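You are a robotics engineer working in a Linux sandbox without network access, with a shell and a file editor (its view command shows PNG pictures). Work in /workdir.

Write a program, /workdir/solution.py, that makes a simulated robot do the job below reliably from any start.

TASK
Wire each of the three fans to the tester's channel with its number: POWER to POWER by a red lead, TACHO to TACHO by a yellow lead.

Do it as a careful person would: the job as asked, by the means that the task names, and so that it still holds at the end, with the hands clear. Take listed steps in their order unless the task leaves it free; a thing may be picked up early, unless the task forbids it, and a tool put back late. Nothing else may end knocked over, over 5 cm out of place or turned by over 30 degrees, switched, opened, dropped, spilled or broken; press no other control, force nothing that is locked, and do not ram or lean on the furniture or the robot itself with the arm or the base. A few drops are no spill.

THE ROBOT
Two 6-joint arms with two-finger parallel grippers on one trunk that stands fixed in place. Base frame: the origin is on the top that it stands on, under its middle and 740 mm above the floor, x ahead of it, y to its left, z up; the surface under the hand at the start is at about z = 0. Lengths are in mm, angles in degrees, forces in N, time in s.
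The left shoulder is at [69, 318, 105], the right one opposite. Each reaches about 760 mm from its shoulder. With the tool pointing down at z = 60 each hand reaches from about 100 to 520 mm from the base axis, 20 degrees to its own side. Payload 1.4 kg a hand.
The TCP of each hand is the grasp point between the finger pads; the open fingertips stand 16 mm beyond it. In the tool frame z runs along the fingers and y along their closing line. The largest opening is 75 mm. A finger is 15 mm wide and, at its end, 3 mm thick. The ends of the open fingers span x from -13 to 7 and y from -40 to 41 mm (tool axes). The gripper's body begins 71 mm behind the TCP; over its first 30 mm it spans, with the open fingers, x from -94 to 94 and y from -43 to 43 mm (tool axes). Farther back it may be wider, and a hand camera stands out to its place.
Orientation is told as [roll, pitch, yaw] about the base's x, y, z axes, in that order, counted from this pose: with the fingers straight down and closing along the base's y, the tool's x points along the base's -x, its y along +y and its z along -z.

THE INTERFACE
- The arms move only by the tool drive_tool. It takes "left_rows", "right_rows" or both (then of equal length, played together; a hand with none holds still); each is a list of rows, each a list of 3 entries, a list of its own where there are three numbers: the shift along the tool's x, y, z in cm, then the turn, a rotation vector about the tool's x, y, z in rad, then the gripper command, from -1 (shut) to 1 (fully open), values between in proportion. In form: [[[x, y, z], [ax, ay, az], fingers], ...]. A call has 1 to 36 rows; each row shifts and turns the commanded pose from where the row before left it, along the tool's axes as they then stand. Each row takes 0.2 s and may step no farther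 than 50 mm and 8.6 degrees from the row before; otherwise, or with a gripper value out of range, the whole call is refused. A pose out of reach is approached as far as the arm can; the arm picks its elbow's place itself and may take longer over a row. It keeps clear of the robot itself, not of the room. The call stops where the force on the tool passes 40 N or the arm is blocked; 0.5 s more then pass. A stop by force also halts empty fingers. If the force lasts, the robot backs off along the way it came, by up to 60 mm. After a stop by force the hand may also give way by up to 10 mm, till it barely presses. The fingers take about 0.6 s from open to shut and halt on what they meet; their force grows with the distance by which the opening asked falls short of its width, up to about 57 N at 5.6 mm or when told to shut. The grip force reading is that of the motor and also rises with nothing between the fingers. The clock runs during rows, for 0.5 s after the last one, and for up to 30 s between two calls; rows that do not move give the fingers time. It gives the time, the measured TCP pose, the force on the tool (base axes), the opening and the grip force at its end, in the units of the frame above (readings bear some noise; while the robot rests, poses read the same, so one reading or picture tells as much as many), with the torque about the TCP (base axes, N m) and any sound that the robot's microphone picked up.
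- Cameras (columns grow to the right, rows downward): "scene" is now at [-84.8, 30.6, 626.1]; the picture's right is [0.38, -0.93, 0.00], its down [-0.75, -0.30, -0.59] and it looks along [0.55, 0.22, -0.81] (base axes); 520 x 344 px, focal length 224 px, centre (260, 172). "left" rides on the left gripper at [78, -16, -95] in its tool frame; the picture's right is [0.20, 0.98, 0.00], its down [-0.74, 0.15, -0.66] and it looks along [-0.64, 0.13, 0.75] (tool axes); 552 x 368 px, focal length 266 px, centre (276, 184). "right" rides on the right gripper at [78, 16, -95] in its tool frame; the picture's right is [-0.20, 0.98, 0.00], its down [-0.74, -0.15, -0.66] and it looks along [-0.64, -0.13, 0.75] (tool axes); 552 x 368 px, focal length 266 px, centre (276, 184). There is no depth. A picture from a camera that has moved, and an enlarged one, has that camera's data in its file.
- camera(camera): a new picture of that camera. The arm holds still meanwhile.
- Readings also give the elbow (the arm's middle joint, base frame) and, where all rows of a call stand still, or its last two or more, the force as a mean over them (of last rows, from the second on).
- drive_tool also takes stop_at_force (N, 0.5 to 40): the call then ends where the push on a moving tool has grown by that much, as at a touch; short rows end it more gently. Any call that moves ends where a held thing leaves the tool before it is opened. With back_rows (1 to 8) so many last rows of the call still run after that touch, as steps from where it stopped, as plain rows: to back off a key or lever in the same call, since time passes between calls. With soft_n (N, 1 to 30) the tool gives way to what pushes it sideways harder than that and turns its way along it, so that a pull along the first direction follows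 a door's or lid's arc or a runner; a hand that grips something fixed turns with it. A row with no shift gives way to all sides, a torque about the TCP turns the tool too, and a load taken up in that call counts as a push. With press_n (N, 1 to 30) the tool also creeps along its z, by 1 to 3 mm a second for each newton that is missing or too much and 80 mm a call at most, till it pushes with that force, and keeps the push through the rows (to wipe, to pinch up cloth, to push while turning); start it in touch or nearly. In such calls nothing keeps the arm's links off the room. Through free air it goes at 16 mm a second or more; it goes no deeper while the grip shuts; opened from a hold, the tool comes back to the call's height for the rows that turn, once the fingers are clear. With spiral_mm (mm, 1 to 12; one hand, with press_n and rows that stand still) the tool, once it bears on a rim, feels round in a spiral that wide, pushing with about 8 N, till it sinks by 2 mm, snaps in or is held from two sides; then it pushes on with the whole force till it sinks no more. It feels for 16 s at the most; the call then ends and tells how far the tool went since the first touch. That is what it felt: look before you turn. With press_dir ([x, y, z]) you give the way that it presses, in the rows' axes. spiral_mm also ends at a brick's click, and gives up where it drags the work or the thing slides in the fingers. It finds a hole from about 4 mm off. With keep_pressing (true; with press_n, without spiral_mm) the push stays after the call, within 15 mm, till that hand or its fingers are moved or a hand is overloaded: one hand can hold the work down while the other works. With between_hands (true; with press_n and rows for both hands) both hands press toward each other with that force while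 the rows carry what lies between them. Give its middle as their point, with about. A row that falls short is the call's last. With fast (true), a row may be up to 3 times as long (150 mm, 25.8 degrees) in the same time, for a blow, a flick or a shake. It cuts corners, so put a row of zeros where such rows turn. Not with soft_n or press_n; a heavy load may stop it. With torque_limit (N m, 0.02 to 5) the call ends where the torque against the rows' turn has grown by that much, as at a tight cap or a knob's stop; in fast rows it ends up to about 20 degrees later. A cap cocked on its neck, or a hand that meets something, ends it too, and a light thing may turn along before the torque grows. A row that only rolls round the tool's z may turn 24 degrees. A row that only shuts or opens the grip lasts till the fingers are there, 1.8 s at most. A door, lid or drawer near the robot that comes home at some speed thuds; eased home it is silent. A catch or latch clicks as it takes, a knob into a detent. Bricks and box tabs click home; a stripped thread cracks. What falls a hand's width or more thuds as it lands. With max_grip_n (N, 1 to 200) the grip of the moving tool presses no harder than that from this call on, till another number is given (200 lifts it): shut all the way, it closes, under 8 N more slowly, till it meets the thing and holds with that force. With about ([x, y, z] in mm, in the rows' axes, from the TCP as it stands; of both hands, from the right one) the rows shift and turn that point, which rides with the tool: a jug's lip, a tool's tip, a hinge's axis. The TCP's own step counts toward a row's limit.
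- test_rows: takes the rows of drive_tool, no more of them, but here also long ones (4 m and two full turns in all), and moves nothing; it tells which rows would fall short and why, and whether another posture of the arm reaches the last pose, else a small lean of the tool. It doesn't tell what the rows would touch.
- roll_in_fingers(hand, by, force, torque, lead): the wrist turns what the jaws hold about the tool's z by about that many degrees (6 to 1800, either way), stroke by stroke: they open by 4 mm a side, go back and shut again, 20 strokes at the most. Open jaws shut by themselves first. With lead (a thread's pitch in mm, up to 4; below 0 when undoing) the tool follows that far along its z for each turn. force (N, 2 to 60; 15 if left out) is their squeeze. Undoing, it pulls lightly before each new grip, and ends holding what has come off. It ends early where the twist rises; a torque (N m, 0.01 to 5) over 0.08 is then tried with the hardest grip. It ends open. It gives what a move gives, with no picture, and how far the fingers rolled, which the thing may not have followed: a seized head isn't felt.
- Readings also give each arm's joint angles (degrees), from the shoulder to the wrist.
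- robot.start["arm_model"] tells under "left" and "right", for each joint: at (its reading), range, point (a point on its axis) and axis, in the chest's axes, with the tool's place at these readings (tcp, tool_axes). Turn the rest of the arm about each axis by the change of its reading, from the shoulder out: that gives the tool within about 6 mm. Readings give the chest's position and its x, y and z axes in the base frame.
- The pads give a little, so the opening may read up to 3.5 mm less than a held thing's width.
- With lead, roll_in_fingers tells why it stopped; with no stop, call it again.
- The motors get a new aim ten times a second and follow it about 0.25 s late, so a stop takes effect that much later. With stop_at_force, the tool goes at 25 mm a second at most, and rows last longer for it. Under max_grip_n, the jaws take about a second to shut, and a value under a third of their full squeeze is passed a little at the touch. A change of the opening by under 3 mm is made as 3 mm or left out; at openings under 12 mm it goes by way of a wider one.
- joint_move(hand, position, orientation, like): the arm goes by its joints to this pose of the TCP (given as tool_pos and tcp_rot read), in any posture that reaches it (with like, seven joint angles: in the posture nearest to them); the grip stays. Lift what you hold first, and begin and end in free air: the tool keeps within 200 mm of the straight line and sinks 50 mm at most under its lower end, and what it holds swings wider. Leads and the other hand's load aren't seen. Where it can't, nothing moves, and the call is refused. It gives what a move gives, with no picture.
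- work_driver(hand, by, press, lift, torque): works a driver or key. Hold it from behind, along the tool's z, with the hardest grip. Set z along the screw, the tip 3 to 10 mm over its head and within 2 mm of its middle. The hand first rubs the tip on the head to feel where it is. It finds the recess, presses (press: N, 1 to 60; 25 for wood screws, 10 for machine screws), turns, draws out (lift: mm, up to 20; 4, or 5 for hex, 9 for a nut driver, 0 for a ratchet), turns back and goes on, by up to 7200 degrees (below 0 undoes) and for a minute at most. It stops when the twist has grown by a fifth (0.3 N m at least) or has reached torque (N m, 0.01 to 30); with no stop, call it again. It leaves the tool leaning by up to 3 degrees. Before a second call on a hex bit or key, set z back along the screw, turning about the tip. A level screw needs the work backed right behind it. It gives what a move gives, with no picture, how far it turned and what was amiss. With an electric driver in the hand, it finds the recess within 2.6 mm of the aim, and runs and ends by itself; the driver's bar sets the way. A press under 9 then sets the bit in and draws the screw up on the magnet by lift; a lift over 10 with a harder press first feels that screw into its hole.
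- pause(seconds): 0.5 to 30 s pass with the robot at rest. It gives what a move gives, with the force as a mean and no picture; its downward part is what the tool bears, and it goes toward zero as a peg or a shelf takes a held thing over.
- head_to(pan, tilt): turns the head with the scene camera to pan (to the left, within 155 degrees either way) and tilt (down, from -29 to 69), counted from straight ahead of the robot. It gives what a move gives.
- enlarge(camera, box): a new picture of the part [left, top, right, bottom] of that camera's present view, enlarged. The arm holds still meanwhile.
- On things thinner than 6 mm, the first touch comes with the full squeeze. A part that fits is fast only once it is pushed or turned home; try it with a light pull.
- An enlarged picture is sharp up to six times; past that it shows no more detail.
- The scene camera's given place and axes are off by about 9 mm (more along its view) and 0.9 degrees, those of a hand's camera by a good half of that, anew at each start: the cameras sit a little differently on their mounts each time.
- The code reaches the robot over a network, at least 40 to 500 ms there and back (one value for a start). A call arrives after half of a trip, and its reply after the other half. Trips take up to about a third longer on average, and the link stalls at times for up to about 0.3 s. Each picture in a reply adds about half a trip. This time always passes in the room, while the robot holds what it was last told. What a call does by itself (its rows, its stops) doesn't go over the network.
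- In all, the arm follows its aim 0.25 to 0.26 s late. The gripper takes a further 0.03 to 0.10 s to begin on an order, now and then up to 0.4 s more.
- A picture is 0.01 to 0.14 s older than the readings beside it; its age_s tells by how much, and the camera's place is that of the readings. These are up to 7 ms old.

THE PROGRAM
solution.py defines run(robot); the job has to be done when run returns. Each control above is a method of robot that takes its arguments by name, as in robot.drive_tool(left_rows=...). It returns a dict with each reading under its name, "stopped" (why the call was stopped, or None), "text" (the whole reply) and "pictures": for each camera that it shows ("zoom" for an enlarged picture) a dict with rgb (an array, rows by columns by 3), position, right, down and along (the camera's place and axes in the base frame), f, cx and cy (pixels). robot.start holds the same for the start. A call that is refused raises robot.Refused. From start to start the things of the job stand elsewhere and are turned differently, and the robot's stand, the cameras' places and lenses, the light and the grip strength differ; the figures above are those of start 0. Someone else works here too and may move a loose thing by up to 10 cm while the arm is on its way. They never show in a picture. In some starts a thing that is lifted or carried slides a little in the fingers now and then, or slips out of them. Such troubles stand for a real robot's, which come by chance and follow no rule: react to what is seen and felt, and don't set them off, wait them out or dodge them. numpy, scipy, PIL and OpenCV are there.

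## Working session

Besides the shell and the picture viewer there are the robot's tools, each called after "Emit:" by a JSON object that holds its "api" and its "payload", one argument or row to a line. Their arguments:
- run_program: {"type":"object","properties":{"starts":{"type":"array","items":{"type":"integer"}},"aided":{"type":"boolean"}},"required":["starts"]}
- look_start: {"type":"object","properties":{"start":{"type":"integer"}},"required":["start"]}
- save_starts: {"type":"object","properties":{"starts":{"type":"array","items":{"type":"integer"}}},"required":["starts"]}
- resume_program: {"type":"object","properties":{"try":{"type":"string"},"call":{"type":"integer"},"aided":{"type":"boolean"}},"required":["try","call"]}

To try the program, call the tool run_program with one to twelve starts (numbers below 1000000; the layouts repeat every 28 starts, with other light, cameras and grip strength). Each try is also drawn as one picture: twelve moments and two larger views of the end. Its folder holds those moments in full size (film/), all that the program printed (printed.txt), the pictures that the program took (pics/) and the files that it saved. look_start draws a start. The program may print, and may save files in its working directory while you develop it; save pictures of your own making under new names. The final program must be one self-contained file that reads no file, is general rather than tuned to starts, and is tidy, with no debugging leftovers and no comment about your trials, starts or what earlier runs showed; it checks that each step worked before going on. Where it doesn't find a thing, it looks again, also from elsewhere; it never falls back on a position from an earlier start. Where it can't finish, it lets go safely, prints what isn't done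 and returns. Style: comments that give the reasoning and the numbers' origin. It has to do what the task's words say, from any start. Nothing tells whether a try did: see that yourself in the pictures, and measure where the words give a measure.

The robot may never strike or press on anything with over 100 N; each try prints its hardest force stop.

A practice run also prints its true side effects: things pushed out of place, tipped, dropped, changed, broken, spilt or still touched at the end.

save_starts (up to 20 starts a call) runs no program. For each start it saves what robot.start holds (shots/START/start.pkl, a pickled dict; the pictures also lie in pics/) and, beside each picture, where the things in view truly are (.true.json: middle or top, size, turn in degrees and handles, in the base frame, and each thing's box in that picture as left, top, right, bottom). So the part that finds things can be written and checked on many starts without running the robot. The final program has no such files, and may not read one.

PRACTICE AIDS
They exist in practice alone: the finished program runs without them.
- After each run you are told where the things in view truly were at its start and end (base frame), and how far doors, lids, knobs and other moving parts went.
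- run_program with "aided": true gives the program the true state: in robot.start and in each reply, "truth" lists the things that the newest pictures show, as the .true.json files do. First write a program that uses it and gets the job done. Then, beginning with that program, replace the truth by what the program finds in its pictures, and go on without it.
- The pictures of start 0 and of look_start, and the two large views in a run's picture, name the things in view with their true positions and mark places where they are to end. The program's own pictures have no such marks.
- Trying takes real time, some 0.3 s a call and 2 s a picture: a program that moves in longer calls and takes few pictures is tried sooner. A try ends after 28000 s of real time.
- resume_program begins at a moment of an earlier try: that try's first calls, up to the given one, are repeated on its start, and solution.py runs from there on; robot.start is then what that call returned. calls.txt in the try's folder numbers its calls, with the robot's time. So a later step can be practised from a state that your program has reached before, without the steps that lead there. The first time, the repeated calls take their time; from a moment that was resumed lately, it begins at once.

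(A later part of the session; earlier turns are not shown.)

```bash
cd /workdir/dev; cat p2_arm.py p3_look.py
```

```text
# ---------------------------------------------------------------------------------------------------------------------
# The arms
# ---------------------------------------------------------------------------------------------------------------------

# Links and ranges are those of robot.start["arm_model"]. The six joints: swing, shoulder, elbow, and the wrist's pitch,
# yaw and roll. The swing is trimmed to what is needed, and the elbow's range ends short of the stretched arm, where the
# soft joints can't be steered finely.
ARM_BASE = {"left": np.array([60.0, 300.0, 105.0]), "right": np.array([60.0, -300.0, 105.0])}
SHOULDER, UPPER_ARM, FOREARM, FOREARM_BEND, WRIST = 20.0, 264.0, 252.2, 13.76, 74.0
WRIST_TO_TCP = np.array([44.0, 0.0, 166.3])
JOINT_RANGE = np.array([[-140, -88, 32, -88, -88, -118], [140, 118, 175, 88, 88, 118]])
LEAST_REACH = 50  # a wrist right over the swing's axis leaves the swing undefined, and behind it the arm would flip
FOLDED = np.array([-35.0, 112.0, 84.0, 0.0, 0.0])  # all but the swing: the hand drawn in, well above the cords
DOWN = np.diag([-1.0, 1.0, -1.0])  # the tool's axes at zero roll, pitch and yaw
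FULL_OPENING = 75.0
# Capsules, by two ends and a radius, measured in pictures: the trunk, the head's mast, the arms' bases and their feet.
ROBOT_BODY = np.array([[0, 0, 0, 0, 0, 60, 65], [0, 0, 150, -110, 0, 600, 25]]
                      + [[x, y, 0, x, y, 120, 55] for x, y, _ in ARM_BASE.values()]
                      + [[x, y - 72, 35, x, y + 72, 35, 52] for x, y, _ in ARM_BASE.values()])
UPPER_ARM_RADIUS = 52

# Clearances: from the fixed things, from the robot itself, the lesser of these (solid), and from the wired cords.
Room = collections.namedtuple("Room", "solid things robot cords")


class Trouble(Exception):
    """A step didn't work out."""


SETBACKS = (Trouble, ValueError, IndexError, cv2.error)  # a fit to a useless picture may end in one of the last three


def tool_axes(yaw, tilt=0.0):
    """Fingers down, then tilted toward the heading yaw; the camera is on the other side."""
    return turn(Z * yaw) @ turn(-Y * tilt) @ DOWN


def link_slopes(q):
    return np.radians([q[1], q[1] + q[2] - FOREARM_BEND, q[1] + q[2] + q[3]])


def reach(q):
    """How far the wrist is ahead of the swing's axis."""
    return SHOULDER + np.sin(link_slopes(q)) @ [UPPER_ARM, FOREARM, WRIST]


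def forward(side, q):
    """The tool's pose, and the places of the elbow and the two wrist joints."""
    swing, slopes = turn(Z * q[0]), link_slopes(q)
    links = np.array([np.sin(slopes), 0 * slopes, np.cos(slopes)]).T * [[UPPER_ARM], [FOREARM], [WRIST]]
    joints = ARM_BASE[side] + (SHOULDER * X + np.cumsum(links, 0)) @ swing.T
    axes = swing @ turn(Y * (q[1] + q[2] + q[3])) @ turn(X * q[4]) @ turn(Z * q[5])
    return Pose(joints[-1] + axes @ WRIST_TO_TCP, axes), joints


def inverse(side, pose):
    """The joint angles, elbow up, whatever their ranges."""
    wrist = pose(-WRIST_TO_TCP) - ARM_BASE[side]
    swing = heading(wrist)
    m = turn(-Z * swing) @ pose.R
    slope = (np.degrees(np.arctan2(m[0, 2], m[2, 2])) + 45) % 360 - 45
    r = np.hypot(*wrist[:2]) - SHOULDER - WRIST * np.sin(np.radians(slope))
    z = wrist[2] - WRIST * np.cos(np.radians(slope))
    cosine = np.clip((r * r + z * z - UPPER_ARM ** 2 - FOREARM ** 2) / (2 * UPPER_ARM * FOREARM), -1, 1)
    bend = np.arccos(cosine)
    lift = np.degrees(np.arctan2(r, z) - np.arctan2(FOREARM * np.sin(bend), UPPER_ARM + FOREARM * cosine))
    elbow = np.degrees(bend) + FOREARM_BEND
    return np.array([swing, lift, elbow, slope - lift - elbow, np.degrees(np.arcsin(np.clip(-m[1, 2], -1, 1))),
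                     np.degrees(np.arctan2(m[1, 0], m[1, 1]))])


def slack(q):
    """The least travel that any joint has left; a degree at the shoulder moves the wrist by up to 7 mm."""
    return float(min((q - JOINT_RANGE[0]).min(), (JOINT_RANGE[1] - q).min(), (reach(q) - LEAST_REACH) / 7))


def within_range(q, margin=1):
    """Shoulder and wrist make up for what the elbow lacks, so that the hand falls short but doesn't dive."""
    overstretch = max(JOINT_RANGE[0, 2] + margin - q[2], 0)
    q = q + overstretch * np.array([0, -0.5, 1, -0.5, 0, 0])
    return np.clip(q, JOINT_RANGE[0] + margin, JOINT_RANGE[1] - margin)


def eased(steps):
    """Shares of a way, gentle at both ends, with no stride longer than 1 / steps."""
    n = int(steps * np.pi / 2) + 1
    return (1 - np.cos(np.pi * np.arange(1, n + 1) / n)) / 2


def straight(start, goal, step):
    d = start.offset_to(goal)
    steps = max(np.linalg.norm(d[:3]) / step, np.linalg.norm(d[3:]) / min(7.0, step))  # a row may turn 8.6 degrees
    return [start.nudged(d * share) for share in eased(steps)]


def apart(a, b):
    """A degree counts as the 3.5 mm by which it moves the wrist."""
    return np.linalg.norm(a.offset_to(b) * [1, 1, 1, 3.5, 3.5, 3.5])


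def box_distance(points, boxes):
    d = np.abs(points[:, None] - boxes.mean(1)) - np.ptp(boxes, axis=1) / 2
    return (np.linalg.norm(np.maximum(d, 0), axis=-1) + np.minimum(d.max(-1), 0)).min(1)


def capsule_distance(points, capsules):
    offsets, spans = points[:, None] - capsules[:, :3], capsules[:, 3:6] - capsules[:, :3]
    shares = np.clip((offsets * spans).sum(-1) / (spans ** 2).sum(-1), 0, 1)
    return (np.linalg.norm(offsets - shares[..., None] * spans, axis=-1) - capsules[:, 6]).min(1)


class Arm:
    """One arm with its hand and camera.

    read (the reading) and aim (the sum of all rows sent) are tool poses in the robot's own terms. here and target are
    what these truly amount to in the station's frame, by the errors that the camera has revealed so far.
    """

    def __init__(self, rig, side):
        self.rig, self.side = rig, side
        self.aim = self.read
        self.adrift = False  # whether the robot's commanded pose may have parted from aim
        self.opening = FULL_OPENING
        self.held = None  # the held plug's pose in the tool frame
        picture = rig.call("camera", camera=side)["pictures"][side]
        self.mount = self.read.inverse() @ picture_pose(picture)
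        self.lens = View(picture, self.mount)
        self.errors = np.zeros(9)  # of the six joints' readings, and of the station's x, y and yaw
        self.sightings = []

    # ----- Where the arm is

    def reading(self, name):
        return self.rig.reply[f"{self.side}_{name}"]

    @property
    def read(self):
        angles = Rotation.from_euler("xyz", self.reading("tcp_rot"), degrees=True)
        return Pose(self.reading("tool_pos"), angles.as_matrix() @ DOWN)

    def station(self, errors=None):
        e = self.errors if errors is None else errors
        return self.rig.station.nudged(np.array([e[6], e[7], 0, 0, 0, e[8]]))

    def place(self, q, errors=None):
        e = self.errors if errors is None else errors
        return self.station(e).inverse() @ forward(self.side, q + e[:6])[0]

    def joints_for(self, goal):
        return inverse(self.side, self.station() @ goal) - self.errors[:6]

    @property
    def joints(self):
        return inverse(self.side, self.read)

    @property
    def here(self):
        return self.place(self.joints)

    @property
    def target(self):
        return self.place(inverse(self.side, self.aim))

    @property
    def base(self):
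        return self.station().inverse()(ARM_BASE[self.side])

    def look(self, point=None, span=None):
        """A picture; with a point, enlarged to about span mm across it."""
        here = self.here
        picture = self.rig.picture(self.side, self.lens, None if point is None else here.inverse()(point), span)
        return View(picture, here @ self.mount)

    def orient(self, search=30):
        """Take a picture, and learn from the discs in it where the hand is. Returns it, and whether that worked."""
        view = self.look()
        if not self.sightings:  # till then, arm and scene camera together may be off by half the discs' spacing
            search, station = 45, find_station(view)
            view.pose = station.inverse() @ view.pose if station else view.pose
        located = locate_camera(view, search) >= ENOUGH_RIM
        if located:
            self.learn(view.pose @ self.mount.inverse())
        view.pose = self.here @ self.mount
        return view, located

    def learn(self, seen):
        """Fit the errors to the last sightings of the hand.

        They change with posture and load, so the newest sighting is met exactly; older ones, good for some 4 mm and a
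        degree, tell how to share it among the joints. The priors are the stated errors of arm and scene camera.
        """
        self.sightings = self.sightings[-15:] + [(self.joints, seen)]
        noise = np.tile([4.0] * 3 + [1.0] * 3, (len(self.sightings), 1))
        noise[-1] /= 30

        def misfit(e):
            return (np.array([pose.offset_to(self.place(q, e)) for q, pose in self.sightings]) / noise).ravel()

        for _ in range(2):
            self.errors = improve(misfit, self.errors, np.array([2.0] * 6 + [12, 12, 1.5]), 1.0, 1e3)

    def calibrate(self):
        """Find the camera's place on the hand by the open fingertips; before a dark background, turn and look again.

        It is off by some 5 mm. Over twice that may be a wrong patch, so it has to show before another background too.
        """
        self.opening, earlier = FULL_OPENING, []
        for offset in (0, 25, -25, 50, -50):
            self.fold(offset)
            view = self.look(self.here(FINGERTIP), 150)
            view.pose = self.mount
            error = mount_error(view, self.reading("width"))
            if error is None:
                continue
            if np.abs(error).max() < 10 or any(np.linalg.norm(error - other) < 1.5 for other in earlier):
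                self.mount = self.lens.pose = self.mount.shifted(error)
                return
            earlier.append(error)
        raise Trouble("the hand's camera can't make out the fingertips")

    # ----- What it must keep clear of

    def spheres(self, opening=None):
        """The hand as spheres in the tool frame (centre, radius): fingers, body, wrist, camera, and the held plug."""
        w = (self.opening if opening is None else opening) / 2
        finger = [[5, w + 2, 14, 2], [-11, w + 2, 8, 2], [0, w + 5, -15, 7], [-22, w + 5, -15, 7],
                  [-3, w + 12, -42, 10], [-45, w + 12, -42, 10],
                  [-8, 29, -72, 18], [-44, 29, -72, 18], [-80, 29, -72, 18]]
        camera = self.mount.p + [7, 0, -9]
        rest = [[-44, 0, -120, 35], [-44, 0, -166, 40], [*camera, 18], [45, camera[1], -112, 8]]
        if self.held and opening is None:
            rest += [[*self.held([0, 0, z]), 7] for z in (-10, 7)]
        return np.vstack([finger, np.array(finger) * [1, -1, 1, 1], rest])

    def parked(self, side, offset=0.0):
        """Drawn in, and turned outward square to the station, so that neither hand nor elbow is near it."""
        bearing = heading(self.rig.station([100, 0, 0]) - ARM_BASE[side])
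        return np.r_[np.clip(bearing + 90 * np.sign(ARM_BASE[side][1]) + offset, -130, 130), FOLDED]

    def other_arm(self):
        """Capsules round the other arm, which is parked while this one works."""
        side = "left" if self.side == "right" else "right"
        pose, joints = forward(side, self.parked(side))
        chain = np.vstack([ARM_BASE[side], joints, pose.p])
        return np.c_[chain[:-1], chain[1:], [65] * 4]

    def room(self, q, opening=None):
        """The clearances in that posture; with an opening given, those of the bare hand."""
        pose, joints = forward(self.side, q + self.errors[:6])
        spheres = self.spheres(opening)
        points = np.vstack([pose(spheres[:, :3]), joints, (joints[0] + joints[1]) / 2])
        radii = np.r_[spheres[:, 3], 45, 45, 45, 35]
        upper_arm = np.r_[ARM_BASE[self.side] + turn(Z * q[0]) @ X * SHOULDER, joints[0], UPPER_ARM_RADIUS]
        robot = np.r_[capsule_distance(points[:-4], np.vstack([ROBOT_BODY, upper_arm])) - radii[:-4],
                      capsule_distance(points, self.other_arm) - radii]
        points = self.station().inverse()(points)
        # The fingertips are steered by sight and have to work near walls and on the mat, so they need no margin.
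        boxes = box_distance(points, self.rig.obstacles) - radii + 6 * (radii < 3)
        things = min(boxes.min(), (points[:, 2] - radii)[radii > 7].min())
        return Room(min(things, robot.min()), things, robot.min(), (box_distance(points, self.rig.cords) - radii).min())

    # ----- Moving

    def drive(self, poses, **options):
        """Send the poses (in the robot's terms) as rows. Returns whether the arm got through them."""
        for first in range(0, len(poses), 36):
            part = [self.aim] + poses[first:first + 36]
            fingers = 2 * self.opening / FULL_OPENING - 1
            rows = [[(step.p / 10).tolist(), np.radians(turn_of(step.R)).tolist(), fingers]
                    for step in (a.inverse() @ b for a, b in zip(part, part[1:]))]
            reply = self.rig.call("drive_tool", **{self.side + "_rows": rows}, **options)
            # A stop resets the commanded pose to the measured one; a row that falls short ends the call near that row.
            short = re.search(r"out of reach.*?row (\d+)", reply["text"])
            reached = part[int(short[1]) - 1:int(short[1]) + 1] if short else part[-1:]
            self.aim = self.read if reply["stopped"] else min(reached, key=lambda pose: apart(pose, self.read))
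            self.adrift |= bool(short or reply["stopped"] or "press_n" in options)
            if reply["stopped"] or apart(self.aim, part[-1]) > 25:
                return False
        return True

    def regain_aim(self):
        """Rows are relative, so an unknown offset would stay for good; a joint move is absolute and clears it."""
        angles = Rotation.from_matrix(self.aim.R @ DOWN.T).as_euler("xyz", degrees=True)
        with contextlib.suppress(Trouble):
            reply = self.rig.call("joint_move", hand=self.side, position=self.aim.p.tolist(),
                                  orientation=angles.tolist(), like=list(self.reading("joint angles")))
            self.adrift = bool(reply["stopped"])
        if self.adrift and self.rig.reply["stopped"]:
            self.aim = self.read

    def go(self, *goals, step=20.0):
        """In straight lines, by step mm a row at most; two rows at rest let the arm catch up."""
        poses, start = [], self.aim
        for goal in goals:
            poses += straight(start, forward(self.side, within_range(self.joints_for(goal)))[0], step)
            start = poses[-1]
        if not self.drive(poses + poses[-1:] * 2):
            raise Trouble("the arm was stopped")

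    def correct(self, goal, step=6.0):
        """Move the aim by what the hand still lacks, which makes up for sag and friction."""
        if np.linalg.norm(self.reading("wrist_force")) > 20:  # more than friction: going on would only add to it
< truncated lines 306-315 >
...          shares = eased(10 * (np.linalg.norm(steps, axis=2) / [35.0, 7.0]).max() / speed)
            poses += [forward(self.side, start + (end - start) * share)[0] for share in shares]
            start = end
        if not self.drive(poses + poses[-1:] * 3):
            raise Trouble("the arm was stopped on its way")

    def detours(self, q):
        """Postures by way of which the arm may leave or reach q, with their costs. Lifting a plug drags its lead."""
        pose, lift_cost = forward(self.side, q)[0], 4 if self.held else 0.4
        found = [(0, q), (5000, np.r_[q[0], FOLDED])]
        for up, inward in ((30, 0), (70, 0), (120, 0), (180, 0), (250, 0), (20, 60), (90, 120), (180, 190)):
            aside = inverse(self.side, pose.shifted(turn(Z * q[0]) @ [-inward, 0, up]))
            if min(reach(q) - inward, reach(within_range(aside, 4))) > LEAST_REACH:
                found.append((up * lift_cost + inward * 15, within_range(aside, 4)))
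        return [(cost, tuple(posture)) for cost, posture in found]

    def route(self, goal, leeway):
        """The postures of the best way that touches nothing solid; it keeps 20 mm off, and off the cords, if it can."""
        start, end = tuple(inverse(self.side, self.aim)), tuple(within_range(self.joints_for(goal)))
        needed = min(3.0, self.room(start).solid - 2, self.room(end).solid - 2) - leeway

        @functools.lru_cache(None)
        def strain(a, b):
            degrees = np.abs(np.subtract(b, a) * [1, 1, 1, 0.5, 0.5, 0.3]).max()  # the wrist has shorter levers
            solid, _, _, cords = np.array([self.room(q) for q in np.linspace(a, b, int(degrees / 3) + 2)]).T
            nearness = np.maximum(20 - solid, 0) ** 2 / 4 + np.clip(10 - cords, 0, 30)
            return degrees * nearness.mean() if solid.min() >= needed else np.inf

        best = (np.inf, None)
        ways = [(a + b, [start, first, last, end]) for a, first in self.detours(start) for b, last in self.detours(end)]
        for cost, way in sorted(ways):
            for leg in (0, 2, 1):
                if cost < best[0]:
                    cost += strain(way[leg], way[leg + 1])
            best = min(best, (cost, way), key=lambda option: option[0])
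        if best[1] is None:
            raise Trouble("no clear way for the arm")
        return [np.array(b) for a, b in zip(best[1], best[1][1:]) if a != b]

    def travel(self, goal, speed=1.0):
        if self.adrift:
            self.regain_aim()
        try:
            way = self.route(goal, 0)
        except Trouble:  # hemmed in: use up the margins of the spheres and boxes, slowly
            way, speed = self.route(goal, 8), 0.25
        self.through(way, speed)

    def fold(self, offset=0.0):
        self.travel(self.place(np.r_[inverse(self.side, self.aim)[0], FOLDED]))
        self.through([self.parked(self.side, offset)])

    def grip(self, opening, force=None):
        self.opening = opening
        self.drive([self.aim], **({"max_grip_n": force} if force else {}))

    def holds(self, thicker_than):
        return self.opening == 0 and thicker_than < self.reading("width") < 22  # a plug with a cord beside it at most


class Rig:
    """The robot, and what is known of the station."""

    def __init__(self, robot):
        self.robot, self.reply = robot, robot.start
        self.station = None  # in the base frame, as the scene camera saw it
        self.seated = {}  # jack: the hand's yaw with which its plug went in
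        self.proud = {}  # jack: how far its plug was seen to stand out
        self.snaps = 0  # a plug snaps as it goes home,
        self.pops = 0  # and pops as it comes out; these are the ones that haven't been looked into
        self.arms = {side: Arm(self, side) for side in ARM_BASE}

    def call(self, control, **arguments):
        try:
            reply = getattr(self.robot, control)(**arguments)
        except self.robot.Refused as refusal:
            raise Trouble(f"{control} was refused: {refusal}") from None
        if "left_tool_pos" in reply:
            self.reply = reply
        heard = str(reply.get("heard", ""))
        self.snaps += "snap" in heard
        self.pops += "pop" in heard
        return reply

    def picture(self, camera, lens, point, span):
        if point is None:
            return self.call("camera", camera=camera)["pictures"][camera]
        half = lens.size / 2 * np.clip(span * lens.scale(point) / lens.size[0], 1 / 6, 1)  # sharp up to six times
        middle = np.clip(lens.project(point), half, lens.size - half)
        box = np.r_[middle - half, middle + half].round().astype(int).tolist()
        return self.call("enlarge", camera=camera, box=box)["pictures"]["zoom"]

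    @property
    def obstacles(self):
        """The fixed things, and the seated plugs with their reliefs and the stiff beginning of their cords."""
        plugs = [[JACKS[jack] - [9, 9, 0], JACKS[jack] + [9, 9, 45]] for jack in self.seated]
        return np.vstack([STATION_BOXES, BENCH_BOXES, np.reshape(plugs, (-1, 2, 3))])

    @property
    def cords(self):
        """The space that the wired cords may take: they arch up from their plugs, toward the fans and outward."""
        arches = [np.sort([place - [20, 25 * np.sign(place[1]), 0], place + [90, 90 * np.sign(place[1]), 120]], 0)
                  for place in map(JACKS.get, self.seated)]
        return np.vstack([BENCH_BOXES, np.reshape(arches, (-1, 2, 3))])


# ---------------------------------------------------------------------------------------------------------------------
# Looking round with the hand's camera
# ---------------------------------------------------------------------------------------------------------------------

# A view's worth by its angle from the vertical. A plug's place on the mat is best seen from above; its height in a jack
# from the side, but not so flat that others are in front.
FROM_ABOVE = ([37, 66], [1, 0])
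FROM_THE_SIDE = ([25, 40, 55, 68], [0, 1, 1, 0])
HOME = 2.5  # the most that a seated plug seems to stand out; one caught at the detent or on a cord stands out 3.5 mm


class Plug:
    """A loose plug as it was seen. It is sure if the camera's own place was checked in the same picture."""

    def __init__(self, colour, pose, quality):
        self.colour, self.pose, self.quality = colour, pose, quality
        self.sure = True

    @property
    def p(self):
        return self.pose(MIDDLE)

    @property
    def axis(self):
        return self.pose.R[:, 2]


def places(low, high):
    """Where a plug's middle may be, over that part of the bench."""
    points = plane_grid(low, high, 0, 35).reshape(-1, 3)
    points[:, 2] = [support(point) + BODY_WIDTH / 2 for point in points]
    return points[(points[:, 2] < 60) & (box_distance(points, BENCH_BOXES) > 0)]


def in_sight(arm, pose, points, slant):
    """How well the camera would see each point (0 to 1), past the fingers, the station and the arm's base."""
    camera = pose @ arm.mount
    uv = arm.lens.project(points, camera)
    tips = arm.lens.project(FINGERTIP + np.outer([-1, 1], Y) * (arm.opening / 2))
    below = uv[:, 1] - tips[:, 1].min()  # the fingers fill a wedge that widens from their tips down the picture
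    fingers = (below > -12) & (np.abs(uv[:, 0] - tips[:, 0].mean()) < 110 + 0.9 * below)
    sight = camera.p - points
    distance = np.linalg.norm(sight, axis=1)
    along = points[:, None] + sight[:, None] * np.array([0.08, 0.15, 0.25, 0.35, 0.5])[:, None]
    hidden = (box_distance(along.reshape(-1, 3), STATION_BOXES) < 8).reshape(len(points), -1).any(1)
    hidden |= (np.linalg.norm(along[..., :2] - arm.base[:2], axis=2) < 55).any(1)
    ahead = -sight @ camera.R[:, 2] > 0
    seen_at = np.degrees(np.arccos(sight[:, 2] / distance))
    quality = np.interp(seen_at, *slant) * np.clip(330 / distance, 0, 1)  # at 330 mm a plug is 11 pixels wide
    return quality * (arm.lens.inside(uv, 20) & ahead & ~fingers & ~hidden)


def viewpoint(arm, points, weights, slant, tried):
    """The tool's pose for the best look at the points, away from the places tried; and how well it sees each."""
    centre = np.average(points, 0, weights)
    directions = [(0, 0)] + list(itertools.product((18, 36, 50), range(0, 360, 30)))
    now, best = arm.joints, (0.0, None, None)
    # First with their centre in the free upper middle of the picture; if that shows little, also off to a side.
    for distances, pixels in (((260, 340), [(276, 105)]), ((200, 300, 400), [(130, 120), (276, 70), (420, 120)])):
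        for distance, pixel, (off_vertical, bearing) in itertools.product(distances, pixels, directions):
            ray = unit(np.r_[(pixel - arm.lens.centre) / arm.lens.f, 1])
            aimed = turn(unit(np.cross(ray, Z)) * np.degrees(np.arccos(ray[2])))
            for roll in range(0, 360, 20):
                axes = turn(Z * bearing) @ turn(Y * (180 - off_vertical)) @ turn(Z * roll)
                camera = Pose(centre - distance * axes[:, 2], axes @ aimed)
                pose = camera @ arm.mount.inverse()
                q = arm.joints_for(pose)
                if slack(q) < 6 or pose.p[2] < 130:  # the fingers stay above seated plugs and heaped cords
                    continue
                seen = in_sight(arm, pose, points, slant)
                novelty = min([1] + [0.1 + np.linalg.norm(camera.p - place) / 120 for place in tried])
                worth = np.average(seen, weights=weights) * novelty * (1 - np.abs(q - now).max() / 1500)
                if worth > best[0] and np.all(np.greater(arm.room(q), Room(solid=0, things=30, robot=15, cords=30))):
                    best = (worth, pose, seen)
        if best[0] > 0.2:
            break
    if best[1] is None:
        raise Trouble("no place to look from")
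    return best[1:]


def go_and_look(arm, points, weights, tried, slant=FROM_ABOVE):
    """Look from a new place; from the next best, if the arm doesn't get there. Returns as orient and viewpoint do."""
    arm.opening = FULL_OPENING
    for _ in range(3):
        pose, seen = viewpoint(arm, points, weights, slant, tried)
        tried.append((pose @ arm.mount).p)
        with contextlib.suppress(Trouble):
            arm.travel(pose)
            return (*arm.orient(), seen)
    raise Trouble("can't get to a place to look from")


def see_plugs(arm, view, known, wanted):
    """The loose plugs in a view. A doubtful one of a wanted colour gets an enlarged picture of its own."""
    blank_jacks(view, arm.rig.seated)
    hide_fingers(view, arm.here, arm.opening, 1.5)
    found = []
    for colour in PIN:
        for score, guess in spot_plugs(view, colour, BODY_WIDTH / 2):
            if box_distance(guess(MIDDLE)[None], BENCH_BOXES)[0] < 0:
                continue
            pose, quality = fit_flat(view, colour, guess)
            uv = view.project(guess(MIDDLE))
            seen_before = any(np.linalg.norm(view.project(other.p) - uv) < 12 * view.scale(other.p)
                              for other in known if other.colour == colour and other.quality > 0.85)
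            # Over 1.15, there is more of a plug than a patch of colour, which the station has plenty of.
            likely = score > 1.15 or box_distance(guess(MIDDLE)[None], STATION_BOXES)[0] > 35
            if quality > 0.7 and score > 1.15:
                found.append(Plug(colour, pose, quality))
            elif colour in wanted and likely and not seen_before and np.linalg.norm(guess.p - view.pose.p) < 450:
                close = arm.look(guess(MIDDLE), 110)
                blank_jacks(close, arm.rig.seated)
                hide_fingers(close, arm.here, arm.opening, 1.5)
                pose, quality = fit_any_way(close, colour, guess)
                pose, score = right_way_round(close, colour, pose)
                detail("doubt", round(score, 2), Plug(colour, pose, quality))
                if quality > 0.5 and score > 1.1:
                    found.append(Plug(colour, pose, quality))
    return found


def merged(known, seen):
    """Of two sightings of one plug the better counts.

    Two plugs can't be nearer than their width. But a sighting that isn't sure may be off by some 5 degrees at 400 mm.
    """
    plugs = known
    for plug in seen:
        vague = [other for other in known if not (plug.sure and other.sure) and plug.axis @ other.axis > 0.95]
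        off = {other: np.linalg.norm(plug.p - other.p) for other in plugs if other.colour == plug.colour}
        same = sorted((other for other in off if off[other] < (36 if other in vague else 12)), key=off.get)[:1]
        plugs = [other for other in plugs if other not in same]
        plugs.append(max(same + [plug], key=lambda plug: (plug.sure, plug.quality)))
    return plugs


def survey(arm, points, weights, wanted, enough):
    """Look for plugs from up to six places, each chosen for what the others haven't shown, till enough are found."""
    plugs, tried = [], []
    for count in range(1, 7):
        view, located, seen = go_and_look(arm, points, weights, tried)
        found = see_plugs(arm, view, plugs, wanted)
        for plug in found:
            plug.sure = located
        plugs = merged(plugs, found)
        if enough(plugs, count):
            break
        weights = weights * ((1 - seen) ** 2 + 0.01)
    note("survey", count, plugs)
    return plugs


def verify(arm, seated):
    """Measure how far these plugs stand out of their jacks, and put that on record. Returns those that weren't seen.

    A cord that touches a plug's outline can make it seem higher, so it takes two views to call one proud.
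    """
    heights, tried = {jack: [] for jack in seated}, []
    for count in range(10):
        jacks = [jack for jack, found in heights.items() if len(found) < 2 and min(found, default=np.inf) > HOME]
        if not jacks:
            break
        points = np.array([JACKS[jack] + Z * BODY_LENGTH for jack in jacks])
        weights = np.ones(len(jacks))
        weights[count % len(jacks)] += len(jacks) * (count > 1)  # after two views for all, favour each in turn
        try:
            _, located, seen = go_and_look(arm, points, weights, tried, FROM_THE_SIDE)
        except Trouble:
            break
        for jack, point, worth in zip(jacks, points, seen):
            if worth > 0.15 and located:
                height = standing_proud(arm.look(point - 10 * Z, 100), jack, arm.rig.seated[jack])
                heights[jack] += [] if height is None else [height]
    note("inspect", len(tried), " ".join(f"{j[0][0]}{j[1]}{j[2][0]}{np.round(h, 1)}" for j, h in heights.items()))
    for jack, found in heights.items():
        if found:
            arm.rig.proud.pop(jack, None)
        if found and min(found) == np.inf:
            del arm.rig.seated[jack]
        elif len(found) > 1 and min(found) > HOME:
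            arm.rig.proud[jack] = min(found)
    return [jack for jack, found in heights.items() if not found]
```

```bash
cd /workdir; ls; cat n.sh; cat ls.py; ls runs 2>/dev/null | tail -5
```

```text
dev
ls.py
n.sh
pics
runs
sheet.py
shots
solution.py
start0
stats.py
topdown_truth.py
view
#!/bin/sh
# n.sh RUN START [from to] : notes, or all details in a range of calls
f=/workdir/runs/$(printf %03d $1)_start$2/detail.txt
if [ -z "$3" ]; then grep -h '^\*' $f | grep -v "  \['stops so far" | grep -E "${G:-.}" | cut -c2-${W:-200}; else awk -F'[][]' -v a=$3 -v b=$4 '$2>=a && $2<=b' $f | sed "s/\['stops so.*//" | cut -c1-${W:-160}; fi
# ls.py RUN  START:call,call,a-b[ START:...]  cols scale ; call "s" = all scene snapshots, "e" = last snapshot
import os; os.path.exists('/workdir/view/a.png') and os.remove('/workdir/view/a.png')
exec(open('/workdir/dev/lib.py').read())
n=int(sys.argv[1]); ims=[]; cols=int(sys.argv[-2]); sc=float(sys.argv[-1])
for spec in sys.argv[2:-2]:
    ss,calls=spec.split(':')
    for s in ([ss] if ss else sorted(int(d.split('start')[1]) for d in glob.glob(f'/workdir/runs/{n:03d}_start*'))):
        L=log(n,s)
        for c in calls.split(','):
            if c=='s': P=[p for p in L if p['cam']=='scene']
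            elif c=='e': P=[p for p in L if p['cam']=='scene'][-1:]
            elif '-' in c: a,b=map(int,c.split('-')); P=[p for p in L if a<=p['n']<=b]
            else: P=[p for p in L if p['n']>=int(c)][:1]
            ims+=[tile(p['rgb'],f"s{s} [{p['n']}]",sc) for p in P]
sheet(ims,cols); print(len(ims))
043_start57
043_start60
043_start64
043_start65
043_start72
```

```bash
cd /workdir; python3 ls.py 43 57:s 3 1.0; ls runs/043_start57
```

```text
21
calls.txt
detail.txt
film
film.png
log.pkl
pics
printed.txt
solution.py
```

View /workdir/view/a.png

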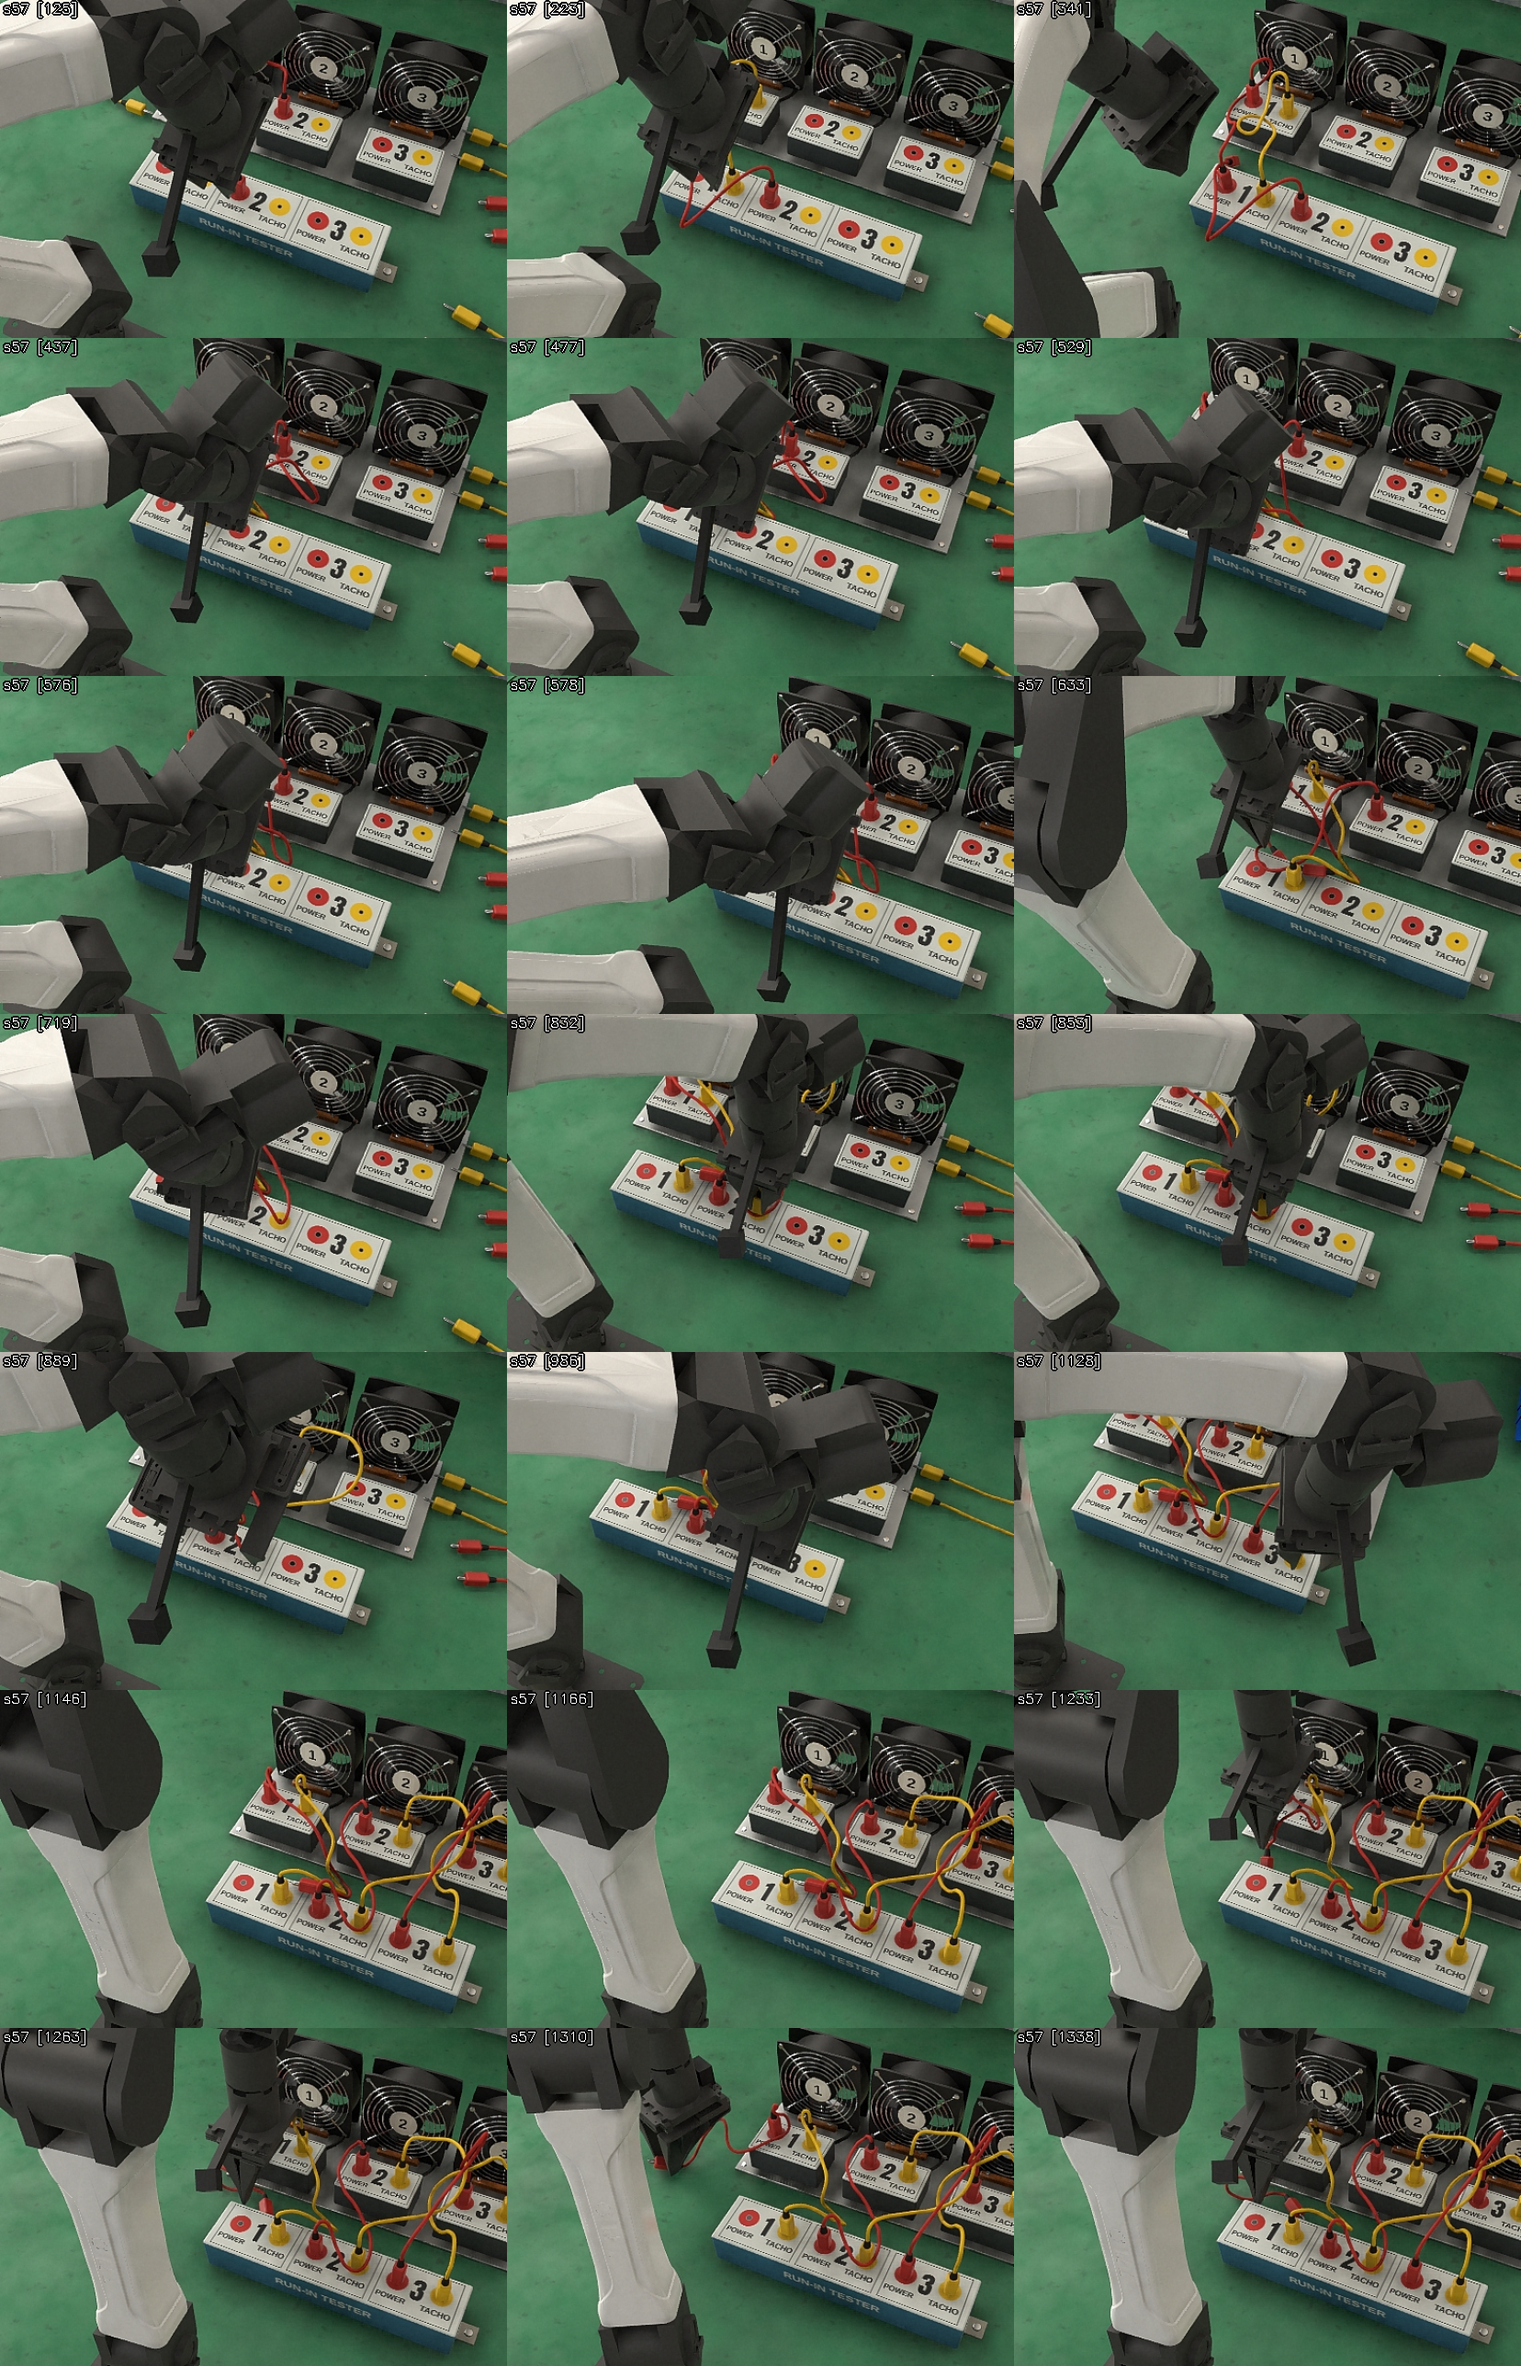

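```bash
cd /workdir; W=170 ./n.sh 43 57 1203 1232; echo; W=170 ./n.sh 43 57 1241 1262; echo;  W=170 ./n.sh 43 57 170 180
```

```text
[1203] doubt 1.42 r(25,270,14)@-138/s-26r-15q92
*[1203] survey 1 [r(25,270,14)@-138/s-26r-15q92]
[1204] drive l t2419.3 [ 28. 284.  67.] yaw 44 tilt -16 F[-0.1, -0.2, 1.3] w39.8   
[1205] drive l t2420.4 [ 28. 284.  67.] yaw 44 tilt -16 F[-0.7, -0.4, -0.8] w39.8   
[1206] relocate r(28,271,17)@-138/s-26r-16q92
*[1206] grasp r(28,271,17)@-138/s-26r-16q92 yaw 45 tilt/lean [-17. -15.]
[1207] drive l t2423.2 [ 30. 281.  46.] yaw 45 tilt -16 F[0.3, -1.2, 0.0] w39.8   
[1208] relocate r(29,271,17)@-138/s-26r-16q87
[1209] drive l t2425.4 [ 30. 276.  38.] yaw 45 tilt -17 F[1.5, 3.7, -0.5] w29.9   
[1210] drive l t2426.7 [ 30. 276.  36.] yaw 45 tilt -17 F[0.4, 0.6, 0.3] w29.9   
[1211] drive l t2428.6 [ 31. 277.  23.] yaw 45 tilt -17 F[1.0, 2.7, 5.1] w29.6   
[1211] descended [-0.8 -1.  -4.   0.1  0.1 -0.1]
[1212] drive l t2430.5 [ 31. 278.  21.] yaw 45 tilt -16 F[0.9, 1.9, 2.4] w13.6 {'max_grip_n': 20}  
[1213] drive l t2432.2 [ 30. 276.  27.] yaw 45 tilt -17 F[-1.8, -0.7, -1.3] w13.6   
[1214] drive l t2434.1 [ 30. 275.  55.] yaw 45 tilt -17 F[0.0, 0.3, -1.7] w13.6   
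[1215] hold [17.3  0.1  2.4] 104 0.98
[1216] drive l t2440.9 [ 58. 231.  73.] yaw 0 tilt 37 F[0.4, 1.5, 0.1] w13.6   
[1217] drive l t2443.9 [ 59. 141.  72.] yaw -0 tilt 38 F[1.1, 1.8, 0.7] w13.6   
[1218] orient True
[1219] drive l t2445.5 [ 57. 139.  72.] yaw 0 tilt 38 F[-0.6, 0.9, -1.5] w13.6   
[1220] drive l t2448.0 [ 54. 139.  42.] yaw 0 tilt 38 F[1.3, -0.1, 0.8] w13.6   
[1221] drive l t2449.4 [ 53. 139.  40.] yaw 0 tilt 38 F[0.1, 1.1, -0.1] w13.9 {'max_grip_n': 2}  
[1222] drive l t2451.5 [ 49. 140.  46.] yaw -0 tilt 39 F[3.1, -0.3, 1.3] w13.9   
[1223] drive l t2454.6 [ 37. 140.  60.] yaw -0 tilt 37 F[2.5, -1.6, -0.9] w13.9   
[1224] drive l t2456.5 [ 35. 140.  61.] yaw -0 tilt 36 F[1.1, 0.2, 0.1] w13.9   
[1225] drive l t2459.4 [ 39. 141.  52.] yaw 0 tilt 17 F[2.2, 0.8, 0.7] w13.9   
[1226] drive l t2461.5 [ 29. 140.  53.] yaw 0 tilt 14 F[3.4, -0.2, -1.4] w13.9   
[1227] drive l t2464.6 [ 33. 141.  48.] yaw 0 tilt -8 F[3.0, -0.4, 2.2] w13.9   
[1228] drive l t2466.5 [ 33. 140.  49.] yaw 0 tilt -9 F[2.6, -0.4, 0.3] w13.9   
[1229] drive l t2468.2 [ 33. 140.  51.] yaw 0 tilt -10 F[3.3, 0.3, -3.5] w8.2   
[1230] drive l t2470.4 [ 33. 139.  52.] yaw 0 tilt -10 F[4.8, -0.1, -3.8] w0.7   
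[1231] drive l t2471.3 [ 33. 139.  52.] yaw 0 tilt -10 F[4.6, 0.1, -3.4] w0.7 {'max_grip_n': 60}  
*[1232] drive l t2475.4 [ 46. 140.  70.] yaw 0 tilt 1 F[-0.1, 0.0, -0.1] w0.3  stopped in row 16 (left hand): the held thing left the tool; the commanded pose is now the 
*[1232] TROUBLE the arm was stopped
*[1232] EXC 

[1241] orient True
*[1241] survey 2 [r(45,136,9)@-121q83]
[1242] drive l t2500.3 [ 44. 154.  64.] yaw 40 tilt -15 F[-0.1, -0.1, 0.3] w39.8   
[1243] relocate r(43,137,10)@-131/s-20r0q80
*[1243] grasp r(43,137,10)@-131/s-20r0q80 yaw 37 tilt/lean [-16. -22.]
[1244] drive l t2503.2 [ 46. 143.  41.] yaw 38 tilt -16 F[-0.7, 0.6, 0.1] w29.9   
[1245] relocate r(44,137,10)@-131/s-21r0q77
[1246] drive l t2505.0 [ 45. 143.  39.] yaw 37 tilt -16 F[-0.5, -0.6, 0.7] w29.6   
[1247] drive l t2506.3 [ 45. 143.  37.] yaw 37 tilt -16 F[-0.5, 0.6, 1.7] w29.9   
[1248] drive l t2508.4 [ 46. 144.  21.] yaw 37 tilt -15 F[0.9, 1.4, 4.7] w29.6   
[1248] descended [-1.1 -0.2 -1.7 -0.   0.3  0. ]
[1249] drive l t2510.5 [ 48. 144.  19.] yaw 36 tilt -15 F[4.4, 2.3, 2.1] w13.6 {'max_grip_n': 20}  
[1250] drive l t2512.2 [ 47. 143.  26.] yaw 36 tilt -15 F[1.8, 0.0, -0.5] w13.6   
[1251] drive l t2514.1 [ 43. 142.  58.] yaw 36 tilt -16 F[1.8, 0.7, 0.0] w13.6   
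[1252] hold [14.3  0.3  6.6] 100 0.86
[1253] drive l t2522.3 [ 52. 139.  77.] yaw 0 tilt 38 F[-0.2, 1.2, 0.5] w13.6   
[1254] orient True
[1255] drive l t2525.3 [ 47. 140.  40.] yaw -0 tilt 38 F[-0.4, 0.1, 0.1] w13.6   
[1256] drive l t2526.7 [ 48. 139.  39.] yaw -0 tilt 38 F[0.4, 0.9, 0.7] w13.9 {'max_grip_n': 2}  
[1257] drive l t2528.8 [ 45. 140.  47.] yaw -0 tilt 39 F[2.9, 0.0, 0.0] w13.9   
[1258] drive l t2531.5 [ 36. 141.  61.] yaw -1 tilt 36 F[2.6, -0.5, -0.9] w13.9   
[1259] drive l t2533.4 [ 35. 141.  61.] yaw -0 tilt 36 F[3.2, 0.4, -0.6] w13.9   
[1260] drive l t2536.3 [ 40. 141.  52.] yaw 0 tilt 16 F[1.8, 0.4, 0.5] w13.9   
[1261] drive l t2538.6 [ 32. 140.  55.] yaw -0 tilt 14 F[5.5, 1.2, 0.2] w13.9   
*[1262] drive l t2541.2 [ 38. 142.  49.] yaw 0 tilt -3 F[-0.2, -0.3, -1.7] w0.0  stopped in row 8 (left hand): the held thing left the tool; the commanded pose is now the
*[1262] TROUBLE the arm was stopped
*[1262] EXC 

[170] orient True
[170] set in [ 0.8 -0.3 -0.2]
[171] drive l t339.7 [129. 105.  74.] yaw 20 tilt 18 F[0.0, -0.9, -2.6] w12.9 {'press_n': 25, 'spiral_mm': 4} stopped in row 10 (left hand): it sank and bears again, or i
[172] orient True
*[172] insert ('fan', 1, 'yellow') yaw 20 tip [ 0.8 -0.3 -0.2] 0.2 0 -> [  0.8   0.4 -14.3] True
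[173] drive l t341.2 [129. 106.  74.] yaw 20 tilt 18 F[1.2, -0.1, 0.8] w25.8   
[174] drive l t344.7 [ 87.  91. 138.] yaw 20 tilt 17 F[-0.3, 0.2, -2.4] w25.8   
[175] joint l t345.9 [ 86.  90. 141.] yaw 20 tilt 17 F[-0.5, 0.6, -3.6] w25.8 {'hand': 'left', 'position': [363.7209270803602, 285.75145585884434, 144.88746541744396], 'o
*[176] drive l t353.3 [ 72. 209. 220.] yaw -87 tilt -15 F[1.9, -0.6, 1.1] w74.5   ['heard=pop, thud']
[177] orient True
[178] doubt 0.42 y(156,167,110)@-64/s50r38q22
[179] doubt 1.07 y(233,164,12)@-90q0
[180] doubt 0.72 y(179,139,86)@100/s-34r41q31
*[180] survey 1 [r(268,291,6)@-90q100, r(220,292,6)@-90q100, y(65,242,7)@140q100]
```

```bash
cd /workdir; python3 ls.py 43 57:1203-1232,1241-1262 4 0.7
```

```text
10
```

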